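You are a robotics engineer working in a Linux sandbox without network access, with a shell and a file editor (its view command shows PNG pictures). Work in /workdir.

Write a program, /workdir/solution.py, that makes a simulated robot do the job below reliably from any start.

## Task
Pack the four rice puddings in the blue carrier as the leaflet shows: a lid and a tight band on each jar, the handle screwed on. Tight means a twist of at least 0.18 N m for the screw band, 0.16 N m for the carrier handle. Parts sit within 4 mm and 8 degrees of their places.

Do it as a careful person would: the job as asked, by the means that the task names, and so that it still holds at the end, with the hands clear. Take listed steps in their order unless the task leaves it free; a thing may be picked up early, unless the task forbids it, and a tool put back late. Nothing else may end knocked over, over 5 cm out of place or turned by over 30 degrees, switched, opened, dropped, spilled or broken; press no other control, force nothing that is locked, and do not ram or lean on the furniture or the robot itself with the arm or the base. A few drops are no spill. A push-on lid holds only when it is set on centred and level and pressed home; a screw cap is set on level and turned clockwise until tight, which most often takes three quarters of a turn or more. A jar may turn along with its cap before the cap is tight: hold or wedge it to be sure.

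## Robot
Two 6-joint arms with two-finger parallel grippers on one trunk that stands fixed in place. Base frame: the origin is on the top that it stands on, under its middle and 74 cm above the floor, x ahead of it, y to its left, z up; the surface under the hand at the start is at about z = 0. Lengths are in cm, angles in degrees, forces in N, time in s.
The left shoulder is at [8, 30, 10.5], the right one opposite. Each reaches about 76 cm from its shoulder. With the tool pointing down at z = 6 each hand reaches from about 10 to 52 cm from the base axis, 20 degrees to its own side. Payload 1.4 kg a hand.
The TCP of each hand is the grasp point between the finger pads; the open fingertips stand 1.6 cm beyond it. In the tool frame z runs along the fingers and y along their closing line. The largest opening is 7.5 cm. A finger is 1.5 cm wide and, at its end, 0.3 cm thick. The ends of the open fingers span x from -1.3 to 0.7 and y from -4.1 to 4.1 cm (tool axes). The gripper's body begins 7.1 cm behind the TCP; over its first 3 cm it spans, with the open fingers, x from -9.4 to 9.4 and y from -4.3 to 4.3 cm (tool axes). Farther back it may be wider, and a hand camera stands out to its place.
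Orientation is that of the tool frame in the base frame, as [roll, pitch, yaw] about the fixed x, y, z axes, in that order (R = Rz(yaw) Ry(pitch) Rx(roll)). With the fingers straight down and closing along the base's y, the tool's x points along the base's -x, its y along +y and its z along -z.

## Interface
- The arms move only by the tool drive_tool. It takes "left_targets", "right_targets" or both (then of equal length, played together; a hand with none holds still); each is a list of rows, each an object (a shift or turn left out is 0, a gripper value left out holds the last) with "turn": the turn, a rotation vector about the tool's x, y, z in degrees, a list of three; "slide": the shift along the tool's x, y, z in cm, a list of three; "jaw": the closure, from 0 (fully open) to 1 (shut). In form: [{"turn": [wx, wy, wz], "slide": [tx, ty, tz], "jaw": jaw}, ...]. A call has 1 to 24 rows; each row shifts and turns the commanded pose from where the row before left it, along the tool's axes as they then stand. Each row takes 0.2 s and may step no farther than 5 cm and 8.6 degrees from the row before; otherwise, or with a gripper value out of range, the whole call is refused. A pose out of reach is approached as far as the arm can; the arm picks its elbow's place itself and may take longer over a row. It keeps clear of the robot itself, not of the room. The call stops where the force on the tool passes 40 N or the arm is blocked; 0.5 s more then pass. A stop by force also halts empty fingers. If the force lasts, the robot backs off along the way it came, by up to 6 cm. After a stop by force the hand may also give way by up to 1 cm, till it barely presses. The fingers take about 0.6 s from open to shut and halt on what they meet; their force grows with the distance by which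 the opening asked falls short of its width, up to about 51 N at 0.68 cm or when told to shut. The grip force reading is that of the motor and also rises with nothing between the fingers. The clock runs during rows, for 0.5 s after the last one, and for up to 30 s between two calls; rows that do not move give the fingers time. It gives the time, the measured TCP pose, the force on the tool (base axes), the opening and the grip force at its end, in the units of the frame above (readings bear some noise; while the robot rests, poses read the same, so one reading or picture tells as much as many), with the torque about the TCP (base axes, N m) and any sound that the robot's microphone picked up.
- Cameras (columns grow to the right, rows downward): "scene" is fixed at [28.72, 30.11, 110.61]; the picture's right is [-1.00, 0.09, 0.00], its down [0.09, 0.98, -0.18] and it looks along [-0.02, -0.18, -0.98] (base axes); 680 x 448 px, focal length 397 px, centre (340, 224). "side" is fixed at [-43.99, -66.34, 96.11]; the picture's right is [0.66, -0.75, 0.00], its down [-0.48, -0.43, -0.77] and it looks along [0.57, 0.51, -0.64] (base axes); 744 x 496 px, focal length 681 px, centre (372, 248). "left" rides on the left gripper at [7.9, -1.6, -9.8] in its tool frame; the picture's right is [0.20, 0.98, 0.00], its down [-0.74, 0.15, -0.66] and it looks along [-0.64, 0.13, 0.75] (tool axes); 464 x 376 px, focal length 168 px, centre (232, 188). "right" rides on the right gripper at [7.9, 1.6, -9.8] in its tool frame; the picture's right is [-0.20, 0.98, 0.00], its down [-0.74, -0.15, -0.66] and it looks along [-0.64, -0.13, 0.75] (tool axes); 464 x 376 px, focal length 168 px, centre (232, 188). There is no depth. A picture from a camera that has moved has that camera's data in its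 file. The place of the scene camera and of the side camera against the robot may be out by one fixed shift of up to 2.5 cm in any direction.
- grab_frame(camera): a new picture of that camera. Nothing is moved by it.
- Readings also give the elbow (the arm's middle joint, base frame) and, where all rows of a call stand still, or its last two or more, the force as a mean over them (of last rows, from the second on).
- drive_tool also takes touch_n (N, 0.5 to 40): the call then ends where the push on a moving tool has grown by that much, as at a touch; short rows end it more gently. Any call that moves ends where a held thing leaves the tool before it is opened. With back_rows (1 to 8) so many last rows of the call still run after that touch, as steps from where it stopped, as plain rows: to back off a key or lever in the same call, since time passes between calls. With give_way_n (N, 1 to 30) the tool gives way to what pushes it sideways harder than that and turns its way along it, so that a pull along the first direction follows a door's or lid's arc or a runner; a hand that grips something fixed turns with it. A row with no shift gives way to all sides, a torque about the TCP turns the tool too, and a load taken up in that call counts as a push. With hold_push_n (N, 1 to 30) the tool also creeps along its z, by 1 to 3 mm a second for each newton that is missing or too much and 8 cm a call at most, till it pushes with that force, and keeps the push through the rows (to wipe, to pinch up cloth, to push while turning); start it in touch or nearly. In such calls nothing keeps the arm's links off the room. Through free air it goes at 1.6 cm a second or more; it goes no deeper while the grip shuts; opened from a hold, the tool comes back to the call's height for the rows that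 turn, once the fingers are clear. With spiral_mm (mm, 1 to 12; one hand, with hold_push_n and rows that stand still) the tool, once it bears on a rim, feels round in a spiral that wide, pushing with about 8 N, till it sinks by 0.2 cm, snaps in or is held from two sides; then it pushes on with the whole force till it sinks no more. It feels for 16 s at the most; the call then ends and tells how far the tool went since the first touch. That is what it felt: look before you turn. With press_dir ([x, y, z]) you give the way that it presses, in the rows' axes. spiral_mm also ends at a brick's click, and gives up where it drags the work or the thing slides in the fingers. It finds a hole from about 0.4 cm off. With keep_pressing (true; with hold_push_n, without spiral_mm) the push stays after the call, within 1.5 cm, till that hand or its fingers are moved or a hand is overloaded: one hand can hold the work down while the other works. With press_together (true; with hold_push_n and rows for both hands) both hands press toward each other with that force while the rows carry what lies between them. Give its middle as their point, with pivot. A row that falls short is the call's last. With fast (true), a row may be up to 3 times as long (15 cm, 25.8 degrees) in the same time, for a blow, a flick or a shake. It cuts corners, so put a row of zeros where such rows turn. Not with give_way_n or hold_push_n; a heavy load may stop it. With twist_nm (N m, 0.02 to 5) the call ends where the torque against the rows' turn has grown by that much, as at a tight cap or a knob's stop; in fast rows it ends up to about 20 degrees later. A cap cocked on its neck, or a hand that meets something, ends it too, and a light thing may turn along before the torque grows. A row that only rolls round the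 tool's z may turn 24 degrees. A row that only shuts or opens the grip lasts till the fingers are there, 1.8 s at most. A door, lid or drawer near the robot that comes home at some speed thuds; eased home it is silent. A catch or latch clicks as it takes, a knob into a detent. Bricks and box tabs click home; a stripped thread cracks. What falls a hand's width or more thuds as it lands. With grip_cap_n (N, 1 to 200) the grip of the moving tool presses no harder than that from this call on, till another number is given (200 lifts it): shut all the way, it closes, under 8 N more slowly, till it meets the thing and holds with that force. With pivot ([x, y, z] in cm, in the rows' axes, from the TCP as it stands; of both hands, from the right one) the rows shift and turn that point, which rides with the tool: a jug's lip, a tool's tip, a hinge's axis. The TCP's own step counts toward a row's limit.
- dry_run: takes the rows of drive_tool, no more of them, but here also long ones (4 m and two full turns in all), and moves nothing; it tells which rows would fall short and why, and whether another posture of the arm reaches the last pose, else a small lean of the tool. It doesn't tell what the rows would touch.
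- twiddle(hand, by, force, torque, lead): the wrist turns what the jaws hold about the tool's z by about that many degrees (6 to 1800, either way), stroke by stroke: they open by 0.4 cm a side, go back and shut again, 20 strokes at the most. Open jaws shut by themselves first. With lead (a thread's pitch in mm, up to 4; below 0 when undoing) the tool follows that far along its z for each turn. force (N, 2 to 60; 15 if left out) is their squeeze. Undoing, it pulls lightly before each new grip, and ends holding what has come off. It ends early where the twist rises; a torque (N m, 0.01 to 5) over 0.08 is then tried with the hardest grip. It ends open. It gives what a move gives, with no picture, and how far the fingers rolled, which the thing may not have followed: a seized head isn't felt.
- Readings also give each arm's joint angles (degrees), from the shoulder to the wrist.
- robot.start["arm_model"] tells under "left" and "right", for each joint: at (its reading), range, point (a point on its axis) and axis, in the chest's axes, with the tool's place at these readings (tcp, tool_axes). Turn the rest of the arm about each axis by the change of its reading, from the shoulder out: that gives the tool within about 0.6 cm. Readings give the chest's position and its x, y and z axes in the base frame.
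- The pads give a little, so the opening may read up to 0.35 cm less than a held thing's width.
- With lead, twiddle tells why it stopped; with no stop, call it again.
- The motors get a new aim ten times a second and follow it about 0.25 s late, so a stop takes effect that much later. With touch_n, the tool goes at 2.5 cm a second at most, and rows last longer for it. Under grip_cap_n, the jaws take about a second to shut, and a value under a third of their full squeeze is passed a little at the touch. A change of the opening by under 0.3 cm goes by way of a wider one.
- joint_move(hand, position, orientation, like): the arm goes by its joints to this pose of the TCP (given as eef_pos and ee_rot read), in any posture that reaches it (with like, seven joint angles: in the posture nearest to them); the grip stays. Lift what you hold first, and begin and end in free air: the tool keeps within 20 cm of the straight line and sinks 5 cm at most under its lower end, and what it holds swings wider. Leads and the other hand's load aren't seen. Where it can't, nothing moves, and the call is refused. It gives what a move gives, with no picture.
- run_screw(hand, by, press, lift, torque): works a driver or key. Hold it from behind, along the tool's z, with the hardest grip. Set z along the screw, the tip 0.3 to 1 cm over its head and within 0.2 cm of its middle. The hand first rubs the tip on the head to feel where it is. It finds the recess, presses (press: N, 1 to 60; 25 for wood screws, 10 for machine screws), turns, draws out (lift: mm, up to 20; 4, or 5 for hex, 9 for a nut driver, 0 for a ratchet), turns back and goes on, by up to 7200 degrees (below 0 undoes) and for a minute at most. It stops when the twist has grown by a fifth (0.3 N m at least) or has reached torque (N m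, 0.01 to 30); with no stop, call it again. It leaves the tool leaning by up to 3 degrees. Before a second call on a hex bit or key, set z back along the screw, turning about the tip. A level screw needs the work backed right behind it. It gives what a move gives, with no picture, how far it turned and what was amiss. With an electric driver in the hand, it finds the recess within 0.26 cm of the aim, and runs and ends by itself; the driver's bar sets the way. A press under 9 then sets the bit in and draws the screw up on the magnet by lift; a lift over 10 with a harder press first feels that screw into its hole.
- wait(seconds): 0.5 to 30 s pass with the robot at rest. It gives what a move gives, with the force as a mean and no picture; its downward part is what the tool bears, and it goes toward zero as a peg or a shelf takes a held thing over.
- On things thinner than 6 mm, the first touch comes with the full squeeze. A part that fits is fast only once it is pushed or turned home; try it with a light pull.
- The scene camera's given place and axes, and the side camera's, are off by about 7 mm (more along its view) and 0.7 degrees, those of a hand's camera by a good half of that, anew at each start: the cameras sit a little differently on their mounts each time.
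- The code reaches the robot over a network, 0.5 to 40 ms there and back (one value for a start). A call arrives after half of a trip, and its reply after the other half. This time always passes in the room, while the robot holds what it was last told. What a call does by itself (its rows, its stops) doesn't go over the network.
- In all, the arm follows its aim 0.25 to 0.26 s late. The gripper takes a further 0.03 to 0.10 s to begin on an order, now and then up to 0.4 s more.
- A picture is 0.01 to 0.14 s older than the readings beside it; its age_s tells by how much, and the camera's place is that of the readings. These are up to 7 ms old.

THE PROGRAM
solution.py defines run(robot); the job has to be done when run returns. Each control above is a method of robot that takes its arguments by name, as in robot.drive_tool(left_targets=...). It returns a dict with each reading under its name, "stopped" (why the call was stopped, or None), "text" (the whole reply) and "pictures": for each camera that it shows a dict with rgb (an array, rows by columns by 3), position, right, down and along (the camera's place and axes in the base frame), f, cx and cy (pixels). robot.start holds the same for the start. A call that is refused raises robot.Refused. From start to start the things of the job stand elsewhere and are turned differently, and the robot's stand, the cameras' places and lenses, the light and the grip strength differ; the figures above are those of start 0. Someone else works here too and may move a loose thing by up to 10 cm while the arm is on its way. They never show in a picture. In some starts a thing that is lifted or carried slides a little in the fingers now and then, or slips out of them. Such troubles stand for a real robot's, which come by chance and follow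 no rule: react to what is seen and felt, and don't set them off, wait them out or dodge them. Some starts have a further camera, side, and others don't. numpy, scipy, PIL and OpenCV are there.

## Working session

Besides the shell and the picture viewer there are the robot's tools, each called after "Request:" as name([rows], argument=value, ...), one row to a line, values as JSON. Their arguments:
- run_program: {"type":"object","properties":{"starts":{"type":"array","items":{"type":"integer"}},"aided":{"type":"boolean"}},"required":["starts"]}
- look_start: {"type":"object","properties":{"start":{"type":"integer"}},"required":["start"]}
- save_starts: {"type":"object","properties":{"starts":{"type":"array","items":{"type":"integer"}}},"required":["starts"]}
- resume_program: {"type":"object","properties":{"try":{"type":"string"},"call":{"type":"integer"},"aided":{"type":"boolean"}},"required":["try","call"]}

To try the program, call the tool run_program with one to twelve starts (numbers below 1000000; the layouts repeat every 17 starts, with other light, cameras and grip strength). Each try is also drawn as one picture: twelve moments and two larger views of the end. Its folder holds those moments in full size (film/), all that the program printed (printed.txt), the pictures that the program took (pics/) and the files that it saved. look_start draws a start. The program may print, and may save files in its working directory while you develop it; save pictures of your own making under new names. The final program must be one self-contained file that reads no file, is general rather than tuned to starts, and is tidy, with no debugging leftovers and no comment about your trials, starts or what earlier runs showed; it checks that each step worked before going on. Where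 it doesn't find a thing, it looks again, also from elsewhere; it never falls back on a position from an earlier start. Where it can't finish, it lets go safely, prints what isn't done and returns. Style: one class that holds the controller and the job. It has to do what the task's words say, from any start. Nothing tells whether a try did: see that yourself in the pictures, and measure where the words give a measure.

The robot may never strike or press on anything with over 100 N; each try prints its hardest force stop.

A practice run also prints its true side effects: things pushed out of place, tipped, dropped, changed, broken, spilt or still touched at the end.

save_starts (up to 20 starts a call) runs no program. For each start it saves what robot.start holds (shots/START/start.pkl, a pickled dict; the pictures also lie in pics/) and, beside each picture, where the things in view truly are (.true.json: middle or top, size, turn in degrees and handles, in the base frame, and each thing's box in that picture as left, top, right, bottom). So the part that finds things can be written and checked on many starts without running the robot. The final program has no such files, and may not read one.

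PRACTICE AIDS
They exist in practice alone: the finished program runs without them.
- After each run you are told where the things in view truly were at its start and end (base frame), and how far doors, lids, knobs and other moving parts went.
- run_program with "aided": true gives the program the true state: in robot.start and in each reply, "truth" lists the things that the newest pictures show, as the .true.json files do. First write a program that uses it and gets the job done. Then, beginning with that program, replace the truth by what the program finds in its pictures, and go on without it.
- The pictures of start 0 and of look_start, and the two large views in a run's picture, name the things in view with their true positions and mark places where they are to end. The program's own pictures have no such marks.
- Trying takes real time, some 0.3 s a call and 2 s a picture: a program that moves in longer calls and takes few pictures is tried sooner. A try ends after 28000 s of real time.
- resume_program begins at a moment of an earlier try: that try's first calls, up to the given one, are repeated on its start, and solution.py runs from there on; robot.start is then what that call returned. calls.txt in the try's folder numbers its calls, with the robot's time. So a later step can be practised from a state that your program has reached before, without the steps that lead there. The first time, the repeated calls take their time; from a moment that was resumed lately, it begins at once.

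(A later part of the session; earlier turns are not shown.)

Request:
run_program(starts=[45,46,47,48,49,50,51,52,53,54,55,56])

```text
start 45: the program ran to its end; ended at 988 s after 588 calls; force stops 0; side effects: none; picture: runs/019_start45/film.png
truly, at the start (base frame, cm): jar carrier middle [35.5, 3.0, 2.0], turned -90.0 degrees; pudding jar middle [20.7, 11.4, 3.3], turned -116.0 degrees; pudding jar lid middle [48.9, -13.2, 2.1], turned -19.0 degrees; pudding jar middle [29.6, 46.9, 3.9], turned 93.0 degrees; pudding jar lid middle [55.3, -24.5, 1.1], turned 129.0 degrees; pudding jar middle [18.7, 37.2, 3.8], turned 144.0 degrees; pudding jar lid middle [39.1, -13.1, 2.1], turned 66.0 degrees; pudding jar middle [30.3, 23.6, 4.3], turned 8.0 degrees; pudding jar lid middle [17.4, -9.8, 1.1], turned -64.0 degrees; screw band middle [33.2, -30.4, 1.8], turned 60.0 degrees; screw band middle [15.6, -21.8, 0.8], turned -147.0 degrees; screw band middle [30.6, -15.3, 1.8], turned 88.0 degrees; screw band middle [24.2, -36.5, 1.8], turned -53.0 degrees; carrier handle middle [41.3, -47.1, 1.7], turned 4.0 degrees; pudding board middle [35.5, 32.0, 0.5], turned -90.0 degrees; lid board middle [35.5, -26.0, 1.0], turned -90.0 degrees
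truly, at the end (base frame, cm): jar carrier middle [35.5, 3.0, 2.0], turned -90.0 degrees; pudding jar middle [30.9, 7.6, 4.3], turned -89.0 degrees; pudding jar lid middle [40.1, -1.7, 8.1], turned -3.0 degrees; pudding jar middle [40.1, 7.6, 4.3], turned 89.0 degrees; pudding jar lid middle [30.9, 7.5, 8.1], turned -169.0 degrees; pudding jar middle [30.9, -1.6, 4.3], turned -88.0 degrees; pudding jar lid middle [40.1, 7.6, 8.1], turned 92.0 degrees; pudding jar middle [40.1, -1.6, 4.3], turned -2.0 degrees; pudding jar lid middle [30.9, -1.6, 8.1], turned -78.0 degrees; screw band middle [40.1, -1.6, 7.4], turned -17.0 degrees; screw band middle [40.1, 7.6, 7.4], turned -152.0 degrees; screw band middle [30.9, -1.6, 7.4], turned 1.0 degrees; screw band middle [30.9, 7.6, 7.4], turned -108.0 degrees; carrier handle middle [35.5, 3.0, 8.9], turned -151.0 degrees; pudding board middle [35.5, 32.0, 0.5], turned -90.0 degrees; napkin middle [34.5, -58.1, 2.0], its own corners [[37.7, -48.9, 0.1], [42.2, -58.4, 0.1], [33.0, -69.1, 0.1], [26.0, -62.7, 0.1]], 27% lying open
Looking again: the fingers missed the jar.

start 46: the program ran to its end; ended at 832 s after 509 calls; force stops 0; side effects: none; picture: runs/019_start46/film.png
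truly, at the start (base frame, cm): jar carrier middle [39.7, 4.6, 2.0], turned -175.0 degrees; pudding jar middle [26.3, 27.4, 4.3], turned -24.0 degrees; pudding jar lid middle [31.2, -10.2, 1.1], turned 6.0 degrees; pudding jar middle [28.1, 45.1, 4.3], turned -90.0 degrees; pudding jar lid middle [15.6, 4.6, 1.1], turned 122.0 degrees; pudding jar middle [40.6, 36.2, 4.3], turned -53.0 degrees; pudding jar lid middle [16.3, -15.3, 1.1], turned -138.0 degrees; pudding jar middle [45.1, 47.1, 3.9], turned -119.0 degrees; pudding jar lid middle [28.5, -35.9, 2.1], turned -99.0 degrees; screw band middle [34.5, -26.6, 1.8], turned 91.0 degrees; screw band middle [44.2, -40.8, 1.4], turned -146.0 degrees; screw band middle [19.6, -5.7, 0.8], turned 53.0 degrees; screw band middle [41.3, -18.1, 1.8], turned 13.0 degrees; carrier handle middle [36.0, -43.7, 6.1], turned 32.0 degrees; pudding board middle [36.5, 32.2, 0.5], turned -91.0 degrees; lid board middle [35.5, -26.0, 1.0], turned -90.0 degrees
truly, at the end (base frame, cm): jar carrier middle [39.7, 4.6, 2.0], turned -175.0 degrees; pudding jar middle [34.7, 8.8, 4.3], turned 4.0 degrees; pudding jar lid middle [43.9, 9.6, 8.1], turned 42.0 degrees; pudding jar middle [35.5, -0.4, 4.3], turned -85.0 degrees; pudding jar lid middle [35.5, -0.3, 8.1], turned 100.0 degrees; pudding jar middle [43.9, 9.6, 4.3], turned -84.0 degrees; pudding jar lid middle [34.7, 8.7, 8.1], turned -101.0 degrees; pudding jar middle [44.7, 0.5, 4.3], turned -173.0 degrees; pudding jar lid middle [44.8, 0.4, 8.1], turned -46.0 degrees; screw band middle [34.7, 8.8, 7.4], turned 36.0 degrees; screw band middle [44.7, 0.5, 7.4], turned -178.0 degrees; screw band middle [43.9, 9.6, 7.4], turned -6.0 degrees; screw band middle [35.5, -0.4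, 7.4], turned -55.0 degrees; carrier handle middle [39.7, 4.6, 8.9], turned 104.0 degrees; pudding board middle [36.5, 32.2, 0.5], turned -91.0 degrees; napkin middle [34.5, -57.9, 2.1], its own corners [[37.2, -50.3, 0.1], [42.2, -58.4, 0.1], [32.9, -69.1, 0.1], [26.0, -62.7, 0.1]], 27% lying open

start 47: the program ran to its end; ended at 906 s after 599 calls; force stops 0; side effects: none; picture: runs/019_start47/film.png
truly, at the start (base frame, cm): jar carrier middle [35.4, -8.1, 2.0], turned -91.0 degrees; pudding jar middle [31.6, 10.0, 4.3], turned 1.0 degrees; pudding jar lid middle [34.5, -53.1, 1.1], turned 2.0 degrees; pudding jar middle [52.1, 20.0, 3.8], turned 77.0 degrees; pudding jar lid middle [17.5, -31.1, 1.1], turned -20.0 degrees; pudding jar middle [41.1, 6.7, 3.9], turned -55.0 degrees; pudding jar lid middle [46.9, -27.6, 2.1], turned -128.0 degrees; pudding jar middle [20.2, 6.1, 3.3], turned -17.0 degrees; pudding jar lid middle [21.1, -19.4, 1.1], turned 171.0 degrees; screw band middle [48.8, -42.0, 1.8], turned 93.0 degrees; screw band middle [35.0, -27.0, 1.8], turned -154.0 degrees; screw band middle [32.0, -36.0, 1.8], turned 90.0 degrees; screw band middle [20.4, -43.6, 1.5], turned -69.0 degrees; carrier handle middle [41.9, -34.7, 7.1], turned -87.0 degrees; pudding board middle [35.5, 22.0, 0.5], turned -90.0 degrees; napkin middle [34.5, -67.9, 2.1], its own corners [[37.2, -60.3, 0.1], [42.2, -68.4, 0.1], [32.9, -79.1, 0.1], [26.0, -72.7, 0.1]], 27% lying open
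truly, at the end (base frame, cm): jar carrier middle [35.4, -8.1, 2.0], turned -91.0 degrees; pudding jar middle [30.7, -12.6, 4.3], turned -89.0 degrees; pudding jar lid middle [30.8, -3.4, 8.1], turned 63.0 degrees; pudding jar middle [39.8, -12.8, 4.3], turned -1.0 degrees; pudding jar lid middle [40.0, -3.5, 8.1], turned 22.0 degrees; pudding jar middle [40.0, -3.6, 4.3], turned -91.0 degrees; pudding jar lid middle [39.9, -12.8, 8.1], turned -88.0 degrees; pudding jar middle [30.8, -3.4, 4.3], turned -90.0 degrees; pudding jar lid middle [30.7, -12.6, 8.1], turned -162.0 degrees; screw band middle [30.8, -3.4, 7.4], turned 40.0 degrees; screw band middle [30.7, -12.6, 7.4], turned 165.0 degrees; screw band middle [40.0, -3.6, 7.4], turned 42.0 degrees; screw band middle [39.8, -12.8, 7.4], turned -124.0 degrees; carrier handle middle [35.4, -8.1, 8.9], turned -35.0 degrees; lid board middle [35.5, -36.0, 1.0], turned -90.0 degrees; pudding board middle [35.5, 22.0, 0.5], turned -90.0 degrees
Looking again: the jar has slipped out.

start 48: the program ran to its end; ended at 880 s after 539 calls; force stops 0; side effects: none; picture: runs/019_start48/film.png
truly, at the start (base frame, cm): jar carrier middle [35.5, -7.0, 2.0], turned -90.0 degrees; pudding jar middle [33.7, 37.6, 3.8], turned -20.0 degrees; pudding jar lid middle [16.6, -34.8, 1.1], turned -115.0 degrees; pudding jar middle [51.9, 29.5, 3.8], turned -84.0 degrees; pudding jar lid middle [27.3, -21.7, 1.7], turned -145.0 degrees; pudding jar middle [27.6, 7.3, 3.9], turned -137.0 degrees; pudding jar lid middle [36.7, -21.1, 1.3], turned -77.0 degrees; pudding jar middle [25.8, 17.5, 4.3], turned 146.0 degrees; pudding jar lid middle [49.5, -5.5, 1.1], turned -97.0 degrees; screw band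 middle [49.2, -42.4, 1.8], turned -36.0 degrees; screw band middle [25.9, -46.6, 1.8], turned 11.0 degrees; screw band middle [19.3, -7.9, 0.8], turned -107.0 degrees; screw band middle [39.0, -42.9, 1.8], turned 21.0 degrees; carrier handle middle [52.6, -32.6, 6.1], turned -146.0 degrees; pudding board middle [35.1, 21.9, 0.5], turned -94.0 degrees; napkin middle [34.5, -67.9, 2.1], its own corners [[37.2, -60.3, 0.1], [42.2, -68.4, 0.1], [32.9, -79.1, 0.1], [26.0, -72.7, 0.1]], 27% lying open
truly, at the end (base frame, cm): jar carrier middle [35.5, -7.0, 2.0], turned -90.0 degrees; pudding jar middle [30.9, -2.4, 4.3], turned -89.0 degrees; pudding jar lid middle [30.9, -2.4, 8.1], turned -99.0 degrees; pudding jar middle [40.0, -11.6, 4.3], turned -179.0 degrees; pudding jar lid middle [40.0, -11.6, 8.1], turned -176.0 degrees; pudding jar middle [30.9, -11.6, 4.3], turned -179.0 degrees; pudding jar lid middle [30.9, -11.6, 8.1], turned -96.0 degrees; pudding jar middle [40.1, -2.4, 4.3], turned 179.0 degrees; pudding jar lid middle [40.1, -2.4, 8.1], turned -124.0 degrees; screw band middle [40.0, -11.6, 7.4], turned -90.0 degrees; screw band middle [30.9, -11.6, 7.4], turned -26.0 degrees; screw band middle [40.1, -2.4, 7.4], turned 169.0 degrees; screw band middle [30.9, -2.4, 7.4], turned -22.0 degrees; carrier handle middle [35.5, -7.0, 8.9], turned -95.0 degrees; lid board middle [35.5, -36.0, 1.0], turned -90.0 degrees; pudding board middle [35.1, 21.9, 0.5], turned -94.0 degrees
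Looking again: the band is not where it was.

start 49: the program ran to its end; ended at 860 s after 535 calls; force stops 0; side effects: none; picture: runs/019_start49/film.png
truly, at the start (base frame, cm): jar carrier middle [36.5, 15.9, 2.0], turned -98.0 degrees; pudding jar middle [29.4, 47.5, 4.3], turned -142.0 degrees; pudding jar lid middle [29.4, -23.1, 2.1], turned -157.0 degrees; pudding jar middle [50.9, 41.4, 4.0], turned -92.0 degrees; pudding jar lid middle [31.3, -0.9, 1.3], turned -142.0 degrees; pudding jar middle [16.6, 23.4, 3.3], turned -148.0 degrees; pudding jar lid middle [19.4, -0.3, 1.1], turned 13.0 degrees; pudding jar middle [35.7, 33.6, 4.3], turned 17.0 degrees; pudding jar lid middle [19.1, 15.8, 1.1], turned -2.0 degrees; screw band middle [32.2, -33.9, 0.8], turned -175.0 degrees; screw band middle [18.7, -22.1, 0.8], turned -91.0 degrees; screw band middle [16.0, -9.1, 0.8], turned 121.0 degrees; screw band middle [44.9, -23.8, 1.8], turned 70.0 degrees; carrier handle middle [36.6, -9.6, 7.1], turned -108.0 degrees; pudding board middle [35.5, 42.0, 0.5], turned -90.0 degrees; lid board middle [35.5, -16.0, 1.0], turned -90.0 degrees
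truly, at the end (base frame, cm): jar carrier middle [36.5, 15.9, 2.0], turned -98.0 degrees; pudding jar middle [40.4, 10.7, 4.3], turned 173.0 degrees; pudding jar lid middle [40.3, 10.6, 8.1], turned -117.0 degrees; pudding jar middle [32.7, 21.1, 4.3], turned -97.0 degrees; pudding jar lid middle [32.7, 21.1, 8.1], turned -118.0 degrees; pudding jar middle [31.3, 12.0, 4.3], turned 170.0 degrees; pudding jar lid middle [31.3, 12.0, 8.1], turned 44.0 degrees; pudding jar middle [41.8, 19.7, 4.3], turned -9.0 degrees; pudding jar lid middle [41.9, 19.7, 8.1], turned 61.0 degrees; screw band middle [32.6, 21.1, 7.4], turned -105.0 degrees; screw band middle [41.8, 19.7, 7.4], turned -175.0 degrees; screw band middle [31.3, 12.0, 7.4], turned 59.0 degrees; screw band middle [40.4, 10.7, 7.4], turned 22.0 degrees; carrier handle middle [36.5, 15.9, 8.9], turned -82.0 degrees; napkin middle [34.5, -47.9, 2.1], its own corners [[37.2, -40.3, 0.1], [42.2, -48.4, 0.1], [32.9, -59.1, 0.1], [26.0, -52.7, 0.1]], 27% lying open; pudding board middle [35.5, 42.0, 0.5], turned -90.0 degrees

start 50: the program ran to its end; ended at 866 s after 526 calls; force stops 0; side effects: none; picture: runs/019_start50/film.png
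truly, at the start (base frame, cm): jar carrier middle [19.7, 0.6, 2.0], turned -176.0 degrees; pudding jar middle [45.3, 29.2, 4.3], turned 137.0 degrees; pudding jar lid middle [43.5, -13.8, 2.1], turned -84.0 degrees; pudding jar middle [19.7, 22.7, 3.8], turned -105.0 degrees; pudding jar lid middle [47.9, 14.9, 1.1], turned -76.0 degrees; pudding jar middle [31.9, 33.0, 4.3], turned 38.0 degrees; pudding jar lid middle [17.5, -22.5, 1.1], turned 140.0 degrees; pudding jar middle [38.9, 43.5, 4.3], turned 125.0 degrees; pudding jar lid middle [33.2, -17.7, 2.1], turned -146.0 degrees; screw band middle [54.4, -24.1, 0.8], turned 78.0 degrees; screw band middle [33.2, -42.9, 0.8], turned -129.0 degrees; screw band middle [28.1, -27.6, 1.8], turned 45.0 degrees; screw band middle [42.7, -33.2, 1.8], turned -16.0 degrees; carrier handle middle [35.4, -30.1, 7.1], turned 0.0 degrees; pudding board middle [36.3, 35.2, 0.5], turned -91.0 degrees; lid board middle [35.5, -26.0, 1.0], turned -90.0 degrees
truly, at the end (base frame, cm): jar carrier middle [19.7, 0.6, 2.0], turned -176.0 degrees; pudding jar middle [24.0, 5.4, 4.3], turned 94.0 degrees; pudding jar lid middle [24.0, 5.5, 8.1], turned -50.0 degrees; pudding jar middle [14.8, 4.9, 4.3], turned -86.0 degrees; pudding jar lid middle [24.5, -3.7, 8.1], turned -128.0 degrees; pudding jar middle [15.3, -4.4, 4.3], turned -85.0 degrees; pudding jar lid middle [15.3, -4.3, 8.1], turned 133.0 degrees; pudding jar middle [24.5, -3.7, 4.3], turned 4.0 degrees; pudding jar lid middle [14.8, 4.9, 8.1], turned -89.0 degrees; screw band middle [14.8, 4.9, 7.4], turned 45.0 degrees; screw band middle [15.3, -4.4, 7.4], turned -93.0 degrees; screw band middle [24.0, 5.4, 7.4], turned 23.0 degrees; screw band middle [24.5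, -3.7, 7.4], turned -72.0 degrees; carrier handle middle [19.7, 0.6, 8.9], turned 62.0 degrees; pudding board middle [36.3, 35.2, 0.5], turned -91.0 degrees; napkin middle [34.5, -57.9, 2.1], its own corners [[37.2, -50.3, 0.1], [42.2, -58.4, 0.1], [32.9, -69.1, 0.1], [26.0, -62.7, 0.1]], 27% lying open

start 51: the program ran to its end; ended at 862 s after 533 calls; force stops 0; side effects: none; picture: runs/019_start51/film.png
truly, at the start (base frame, cm): jar carrier middle [30.3, 11.9, 2.0], turned 25.0 degrees; pudding jar middle [21.5, 51.1, 4.3], turned 44.0 degrees; pudding jar lid middle [45.8, -11.0, 2.1], turned 97.0 degrees; pudding jar middle [41.8, 41.2, 4.3], turned 89.0 degrees; pudding jar lid middle [43.7, -23.9, 2.1], turned 23.0 degrees; pudding jar middle [32.7, 53.4, 4.3], turned 130.0 degrees; pudding jar lid middle [48.0, 9.4, 1.1], turned 31.0 degrees; pudding jar middle [38.8, 31.4, 4.3], turned 103.0 degrees; pudding jar lid middle [20.6, -6.1, 1.8], turned -106.0 degrees; screw band middle [35.2, -6.1, 1.8], turned 111.0 degrees; screw band middle [53.9, -14.0, 0.8], turned -3.0 degrees; screw band middle [29.4, -23.3, 1.8], turned -87.0 degrees; screw band middle [16.1, -20.0, 0.8], turned 177.0 degrees; carrier handle middle [36.1, -38.2, 1.7], turned 2.0 degrees; pudding board middle [33.4, 43.4, 0.5], turned -112.0 degrees; lid board middle [35.5, -16.0, 1.0], turned -90.0 degrees
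truly, at the end (base frame, cm): jar carrier middle [30.3, 11.8, 2.0], turned 24.0 degrees; pudding jar middle [32.6, 18.0, 4.3], turned -66.0 degrees; pudding jar lid middle [28.0, 5.8, 8.1], turned 129.0 degrees; pudding jar middle [24.2, 14.2, 4.3], turned 25.0 degrees; pudding jar lid middle [24.2, 14.2, 8.1], turned 87.0 degrees; pudding jar middle [36.4, 9.6, 4.3], turned 26.0 degrees; pudding jar lid middle [36.4, 9.6, 8.1], turned 34.0 degrees; pudding jar middle [28.0, 5.7, 4.3], turned 26.0 degrees; pudding jar lid middle [32.6, 18.0, 8.1], turned -51.0 degrees; screw band middle [28.0, 5.7, 7.4], turned 52.0 degrees; screw band middle [36.4, 9.6, 7.4], turned -136.0 degrees; screw band middle [24.2, 14.2, 7.4], turned -137.0 degrees; screw band middle [32.6, 18.0, 7.4], turned 177.0 degrees; carrier handle middle [30.3, 11.8, 8.9], turned -166.0 degrees; napkin middle [34.4, -48.1, 2.0], its own corners [[37.3, -39.8, 0.1], [42.2, -48.4, 0.1], [32.9, -59.1, 0.1], [26.0, -52.5, 0.1]], 26% lying open; pudding board middle [33.4, 43.4, 0.5], turned -112.0 degrees

start 52: the program ran to its end; ended at 897 s after 572 calls; force stops 0; side effects: none; picture: runs/019_start52/film.png
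truly, at the start (base frame, cm): jar carrier middle [40.5, 5.9, 2.0], turned 8.0 degrees; pudding jar middle [35.6, 44.1, 4.3], turned 66.0 degrees; pudding jar lid middle [48.4, -9.5, 1.1], turned -29.0 degrees; pudding jar middle [18.2, 21.3, 3.8], turned 98.0 degrees; pudding jar lid middle [18.4, 0.1, 1.1], turned 30.0 degrees; pudding jar middle [19.9, 32.6, 4.0], turned 55.0 degrees; pudding jar lid middle [39.9, -42.5, 1.1], turned -117.0 degrees; pudding jar middle [51.4, 38.6, 4.0], turned -16.0 degrees; pudding jar lid middle [30.7, -10.4, 1.1], turned 92.0 degrees; screw band middle [46.0, -26.0, 1.8], turned 90.0 degrees; screw band middle [38.9, -12.2, 1.6], turned 172.0 degrees; screw band middle [54.4, -24.1, 0.8], turned 113.0 degrees; screw band middle [23.4, -34.9, 1.8], turned -115.0 degrees; carrier handle middle [22.2, -10.2, 6.1], turned -152.0 degrees; pudding board middle [35.6, 33.0, 0.5], turned -93.0 degrees; lid board middle [35.5, -26.0, 1.0], turned -90.0 degrees
truly, at the end (base frame, cm): jar carrier middle [40.4, 5.9, 2.0], turned 8.0 degrees; pudding jar middle [45.7, 2.0, 4.3], turned 8.0 degrees; pudding jar lid middle [45.7, 2.0, 8.1], turned -10.0 degrees; pudding jar middle [44.4, 11.1, 4.3], turned 99.0 degrees; pudding jar lid middle [35.2, 9.8, 8.1], turned 58.0 degrees; pudding jar middle [35.2, 9.8, 4.3], turned 9.0 degrees; pudding jar lid middle [36.6, 0.7, 8.1], turned -56.0 degrees; pudding jar middle [36.5, 0.7, 4.3], turned -82.0 degrees; pudding jar lid middle [44.4, 11.1, 8.1], turned 131.0 degrees; screw band middle [35.2, 9.8, 7.4], turned 38.0 degrees; screw band middle [36.5, 0.7, 7.4], turned 33.0 degrees; screw band middle [45.7, 2.0, 7.4], turned 42.0 degrees; screw band middle [44.4, 11.1, 7.4], turned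 -93.0 degrees; carrier handle middle [40.4, 5.9, 8.9], turned -111.0 degrees; pudding board middle [35.6, 33.0, 0.5], turned -93.0 degrees; napkin middle [34.5, -57.9, 2.1], its own corners [[37.2, -50.3, 0.1], [42.2, -58.4, 0.1], [32.9, -69.1, 0.1], [26.0, -62.7, 0.1]], 27% lying open

start 53: the program ran to its end; ended at 943 s after 584 calls; force stops 0; side effects: none; picture: runs/019_start53/film.png
truly, at the start (base frame, cm): jar carrier middle [40.6, 10.7, 2.0], turned -12.0 degrees; pudding jar middle [29.2, 56.4, 4.0], turned -43.0 degrees; pudding jar lid middle [37.9, -9.3, 2.1], turned -112.0 degrees; pudding jar middle [37.1, 29.5, 4.3], turned 57.0 degrees; pudding jar lid middle [17.2, -3.7, 1.1], turned -179.0 degrees; pudding jar middle [25.6, 45.9, 4.3], turned 178.0 degrees; pudding jar lid middle [27.4, -23.9, 2.1], turned 142.0 degrees; pudding jar middle [23.8, 21.2, 3.3], turned 24.0 degrees; pudding jar lid middle [45.5, -16.2, 2.1], turned -25.0 degrees; screw band middle [55.3, -15.5, 0.8], turned -15.0 degrees; screw band middle [31.2, -33.3, 0.8], turned -158.0 degrees; screw band middle [47.5, -24.8, 1.8], turned 118.0 degrees; screw band middle [20.0, 10.9, 0.8], turned 107.0 degrees; carrier handle middle [16.3, -18.5, 6.1], turned -56.0 degrees; pudding board middle [35.5, 42.0, 0.5], turned -90.0 degrees; lid board middle [35.5, -16.0, 1.0], turned -90.0 degrees
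truly, at the end (base frame, cm): jar carrier middle [40.6, 10.7, 2.0], turned -12.0 degrees; pudding jar middle [44.1, 5.2, 4.3], turned -102.0 degrees; pudding jar lid middle [35.1, 7.2, 8.1], turned -97.0 degrees; pudding jar middle [46.1, 14.2, 4.3], turned 79.0 degrees; pudding jar lid middle [37.0, 16.2, 8.1], turned -144.0 degrees; pudding jar middle [37.0, 16.2, 4.3], turned 168.0 degrees; pudding jar lid middle [46.0, 14.1, 8.1], turned -174.0 degrees; pudding jar middle [35.2, 7.2, 4.3], turned -11.0 degrees; pudding jar lid middle [44.1, 5.2, 8.1], turned 5.0 degrees; screw band middle [37.0, 16.2, 7.4], turned -105.0 degrees; screw band middle [46.1, 14.2, 7.4], turned -129.0 degrees; screw band middle [35.2, 7.2, 7.4], turned 51.0 degrees; screw band middle [44.1, 5.2, 7.4], turned 26.0 degrees; carrier handle middle [40.6, 10.7, 8.9], turned -8.0 degrees; napkin middle [34.5, -47.9, 2.1], its own corners [[37.2, -40.3, 0.1], [42.2, -48.4, 0.1], [32.9, -59.1, 0.1], [26.0, -52.7, 0.1]], 27% lying open; pudding board middle [35.5, 42.0, 0.5], turned -90.0 degrees
Looking again: the lid is not where it was.

start 54: the program ran to its end; ended at 1169 s after 723 calls; force stops 0; side effects: none; picture: runs/019_start54/film.png
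truly, at the start (base frame, cm): jar carrier middle [36.7, 3.5, 2.0], turned -97.0 degrees; pudding jar middle [47.2, 31.4, 4.3], turned -89.0 degrees; pudding jar lid middle [39.0, -15.0, 2.1], turned -167.0 degrees; pudding jar middle [28.7, 43.8, 4.3], turned -26.0 degrees; pudding jar lid middle [33.8, -22.3, 2.1], turned 54.0 degrees; pudding jar middle [38.3, 18.7, 4.1], turned 39.0 degrees; pudding jar lid middle [34.6, -31.3, 2.1], turned 69.0 degrees; pudding jar middle [48.6, 43.1, 4.3], turned -42.0 degrees; pudding jar lid middle [21.9, -4.8, 1.1], turned -179.0 degrees; screw band middle [47.8, -27.0, 1.8], turned -171.0 degrees; screw band middle [44.5, -40.0, 1.8], turned 111.0 degrees; screw band middle [26.3, -37.1, 1.8], turned 122.0 degrees; screw band middle [24.7, -26.5, 1.8], turned 86.0 degrees; carrier handle middle [16.3, -18.6, 1.6], turned 175.0 degrees; pudding board middle [34.3, 33.3, 0.5], turned -94.0 degrees; lid board middle [35.1, -27.3, 1.0], turned -94.0 degrees
truly, at the end (base frame, cm): jar carrier middle [36.7, 3.5, 2.0], turned -97.0 degrees; pudding jar middle [40.7, -1.7, 4.3], turned -96.0 degrees; pudding jar lid middle [40.7, -1.7, 8.1], turned -149.0 degrees; pudding jar middle [31.5, -0.5, 4.3], turned -97.0 degrees; pudding jar lid middle [31.5, -0.5, 8.1], turned 93.0 degrees; pudding jar middle [32.7, 8.6, 4.3], turned 83.0 degrees; pudding jar lid middle [41.8, 7.5, 8.1], turned 121.0 degrees; pudding jar middle [41.8, 7.5, 4.3], turned -97.0 degrees; pudding jar lid middle [32.6, 8.7, 8.1], turned -141.0 degrees; screw band middle [40.7, -1.7, 7.4], turned -2.0 degrees; screw band middle [31.5, -0.5, 7.4], turned 76.0 degrees; screw band middle [32.7, 8.6, 7.4], turned 17.0 degrees; screw band middle [41.8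, 7.5, 7.4], turned 22.0 degrees; carrier handle middle [36.7, 3.5, 8.9], turned 24.0 degrees; pudding board middle [34.3, 33.3, 0.5], turned -94.0 degrees; lid board middle [35.2, -27.2, 1.0], turned -94.0 degrees
Looking again: the lid does not sit right.
Looking again: the lid is not where it was.
Looking again: the jar does not sit right.
Looking again: the band is not where it was.

start 55: the program ran to its end; ended at 951 s after 600 calls; force stops 0; side effects: none; picture: runs/019_start55/film.png
truly, at the start (base frame, cm): jar carrier middle [38.8, 16.3, 2.0], turned -80.0 degrees; pudding jar middle [47.7, 35.0, 4.3], turned -110.0 degrees; pudding jar lid middle [42.1, -5.4, 2.1], turned 15.0 degrees; pudding jar middle [20.3, 18.7, 3.3], turned -177.0 degrees; pudding jar lid middle [53.2, -21.5, 1.1], turned -174.0 degrees; pudding jar middle [26.0, 34.9, 4.3], turned 93.0 degrees; pudding jar lid middle [28.8, -30.9, 1.3], turned 34.0 degrees; pudding jar middle [19.9, 26.9, 3.3], turned 30.0 degrees; pudding jar lid middle [17.5, -10.9, 1.1], turned 138.0 degrees; screw band middle [44.2, -27.3, 1.8], turned 83.0 degrees; screw band middle [32.9, -16.4, 1.8], turned -99.0 degrees; screw band middle [17.2, 9.5, 0.8], turned -38.0 degrees; screw band middle [20.7, -1.9, 1.3], turned 36.0 degrees; carrier handle middle [32.6, 1.3, 6.1], turned -140.0 degrees; pudding board middle [37.3, 42.1, 0.5], turned -91.0 degrees; lid board middle [35.5, -16.0, 1.0], turned -90.0 degrees
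truly, at the end (base frame, cm): jar carrier middle [38.8, 16.3, 2.0], turned -80.0 degrees; pudding jar middle [44.1, 12.6, 4.3], turned -81.0 degrees; pudding jar lid middle [44.2, 12.5, 8.1], turned -2.0 degrees; pudding jar middle [42.5, 21.7, 4.3], turned -79.0 degrees; pudding jar lid middle [35.1, 10.9, 8.1], turned -145.0 degrees; pudding jar middle [35.1, 10.9, 4.3], turned 103.0 degrees; pudding jar lid middle [42.5, 21.6, 8.1], turned 107.0 degrees; pudding jar middle [33.5, 20.0, 4.3], turned 99.0 degrees; pudding jar lid middle [33.4, 20.0, 8.1], turned -163.0 degrees; screw band middle [42.5, 21.7, 7.4], turned 58.0 degrees; screw band middle [44.1, 12.6, 7.4], turned -156.0 degrees; screw band middle [35.1, 10.9, 7.4], turned -112.0 degrees; screw band middle [33.5, 20.0, 7.4], turned -10.0 degrees; carrier handle middle [38.8, 16.3, 8.9], turned -114.0 degrees; napkin middle [34.5, -47.9, 2.1], its own corners [[37.2, -40.3, 0.1], [42.2, -48.4, 0.1], [32.9, -59.1, 0.1], [26.0, -52.7, 0.1]], 27% lying open; daisy pitcher middle [22.5, -59.8, 6.0], turned -90.0 degrees
Looking again: the jar does not sit right.
Looking again: the band is not where it was.

start 56: the program ran to its end; ended at 943 s after 578 calls; force stops 0; side effects: none; picture: runs/019_start56/film.png
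truly, at the start (base frame, cm): jar carrier middle [41.1, 11.8, 2.0], turned 7.0 degrees; pudding jar middle [36.3, 39.5, 4.3], turned -9.0 degrees; pudding jar lid middle [29.3, -31.3, 1.1], turned -154.0 degrees; pudding jar middle [22.2, 46.9, 4.3], turned 172.0 degrees; pudding jar lid middle [37.2, -4.0, 2.1], turned 61.0 degrees; pudding jar middle [22.0, 38.9, 4.3], turned -123.0 degrees; pudding jar lid middle [15.7, 7.9, 1.1], turned 165.0 degrees; pudding jar middle [17.1, 29.7, 3.9], turned -153.0 degrees; pudding jar lid middle [21.2, -0.2, 1.1], turned 164.0 degrees; screw band middle [55.5, -13.9, 0.8], turned -117.0 degrees; screw band middle [24.9, 9.3, 0.8], turned -164.0 degrees; screw band middle [16.0, -11.7, 0.8], turned -159.0 degrees; screw band middle [34.9, -13.1, 1.8], turned 78.0 degrees; carrier handle middle [27.4, -4.3, 7.1], turned 179.0 degrees; pudding board middle [34.7, 39.0, 0.5], turned -99.0 degrees; lid board middle [35.5, -16.0, 1.0], turned -90.0 degrees
truly, at the end (base frame, cm): jar carrier middle [41.1, 11.8, 2.0], turned 7.0 degrees; pudding jar middle [46.2, 7.8, 4.3], turned 8.0 degrees; pudding jar lid middle [46.2, 7.7, 8.1], turned -144.0 degrees; pudding jar middle [45.1, 16.9, 4.3], turned 98.0 degrees; pudding jar lid middle [45.1, 16.9, 8.1], turned 95.0 degrees; pudding jar middle [37.1, 6.7, 4.3], turned -85.0 degrees; pudding jar lid middle [37.1, 6.7, 8.1], turned -160.0 degrees; pudding jar middle [36.0, 15.8, 4.3], turned -83.0 degrees; pudding jar lid middle [36.0, 15.8, 8.1], turned -177.0 degrees; screw band middle [46.2, 7.8, 7.4], turned 152.0 degrees; screw band middle [45.1, 16.9, 7.4], turned 119.0 degrees; screw band middle [37.1, 6.7, 7.4], turned 141.0 degrees; screw band middle [36.0,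 15.8, 7.4], turned 38.0 degrees; carrier handle middle [41.1, 11.8, 8.9], turned -141.0 degrees; napkin middle [34.5, -47.9, 2.1], its own corners [[37.2, -40.3, 0.1], [42.2, -48.4, 0.1], [32.9, -59.1, 0.1], [26.0, -52.7, 0.1]], 27% lying open; pudding board middle [34.7, 39.0, 0.5], turned -99.0 degrees
Looking again: the lid has slipped out.
```

```bash
cd /workdir && ls && wc -l solution.py && diff -r src src_019 && echo same && ls runs | tail -15 && for s in 45 47 48 53 54 55 56; do echo == $s; cat runs/019_start$s/printed.txt; done
```

```text
__pycache__
calfit.py
calmodel.py
dev.py
e1.py
e2.py
e3.py
e4.py
e5.py
ed.py
exp5.py
exp6.py
fake.py
fall
holds.pkl
kin.py
lg.sh
lids.pkl
mk.sh
o.pkl
o1.txt
o2.txt
off11.py
off3.py
old
pics
pool.pkl
puts.pkl
runs
seats0.pkl
seats1.pkl
shots
sm.py
solution.py
src
src_014
src_015
src_017
src_019
src_ctx3
start0
t1.py
t10.py
t11.py
t12.py
t13.py
t14.py
t15.py
t16.py
t17.py
t18.py
t19.py
t2.py
t20.py
t21.py
t22.py
t23.py
t24.py
t25.py
t26.py
t27.py
t28.py
t3.py
t30.py
t31.py
t32.py
t33.py
t34.py
t35.py
t36.py
t37.py
t38.py
t39.py
t4.py
t40.py
t41.py
t42.py
t43.py
t44.py
t45.py
t46.py
t47.py
t48.py
t49.py
t5.py
t50.py
t51.py
t52.py
t6.py
t7.py
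t8.py
t9.py
tail.py
truth.py
v
xcore.py
1674 solution.py
same
018_start42
018_start43
018_start44
019_start45
019_start46
019_start47
019_start48
019_start49
019_start50
019_start51
019_start52
019_start53
019_start54
019_start55
019_start56
== 45
Looking again: the fingers missed the jar.
== 47
Looking again: the jar has slipped out.
== 48
Looking again: the band is not where it was.
== 53
Looking again: the lid is not where it was.
== 54
Looking again: the lid does not sit right.
Looking again: the lid is not where it was.
Looking again: the jar does not sit right.
Looking again: the band is not where it was.
== 55
Looking again: the jar does not sit right.
Looking again: the band is not where it was.
== 56
Looking again: the lid has slipped out.
```

```bash
cd /workdir && ls runs/019_start54 runs/019_start54/film
```

```text
runs/019_start54:
calls.txt
film
film.png
pics
printed.txt
solution.py

runs/019_start54/film:
00_0s.png
01_41s.png
02_82s.png
03_128s.png
04_183s.png
05_254s.png
06_355s.png
07_533s.png
08_740s.png
09_869s.png
10_1026s.png
11_1169s.png
```

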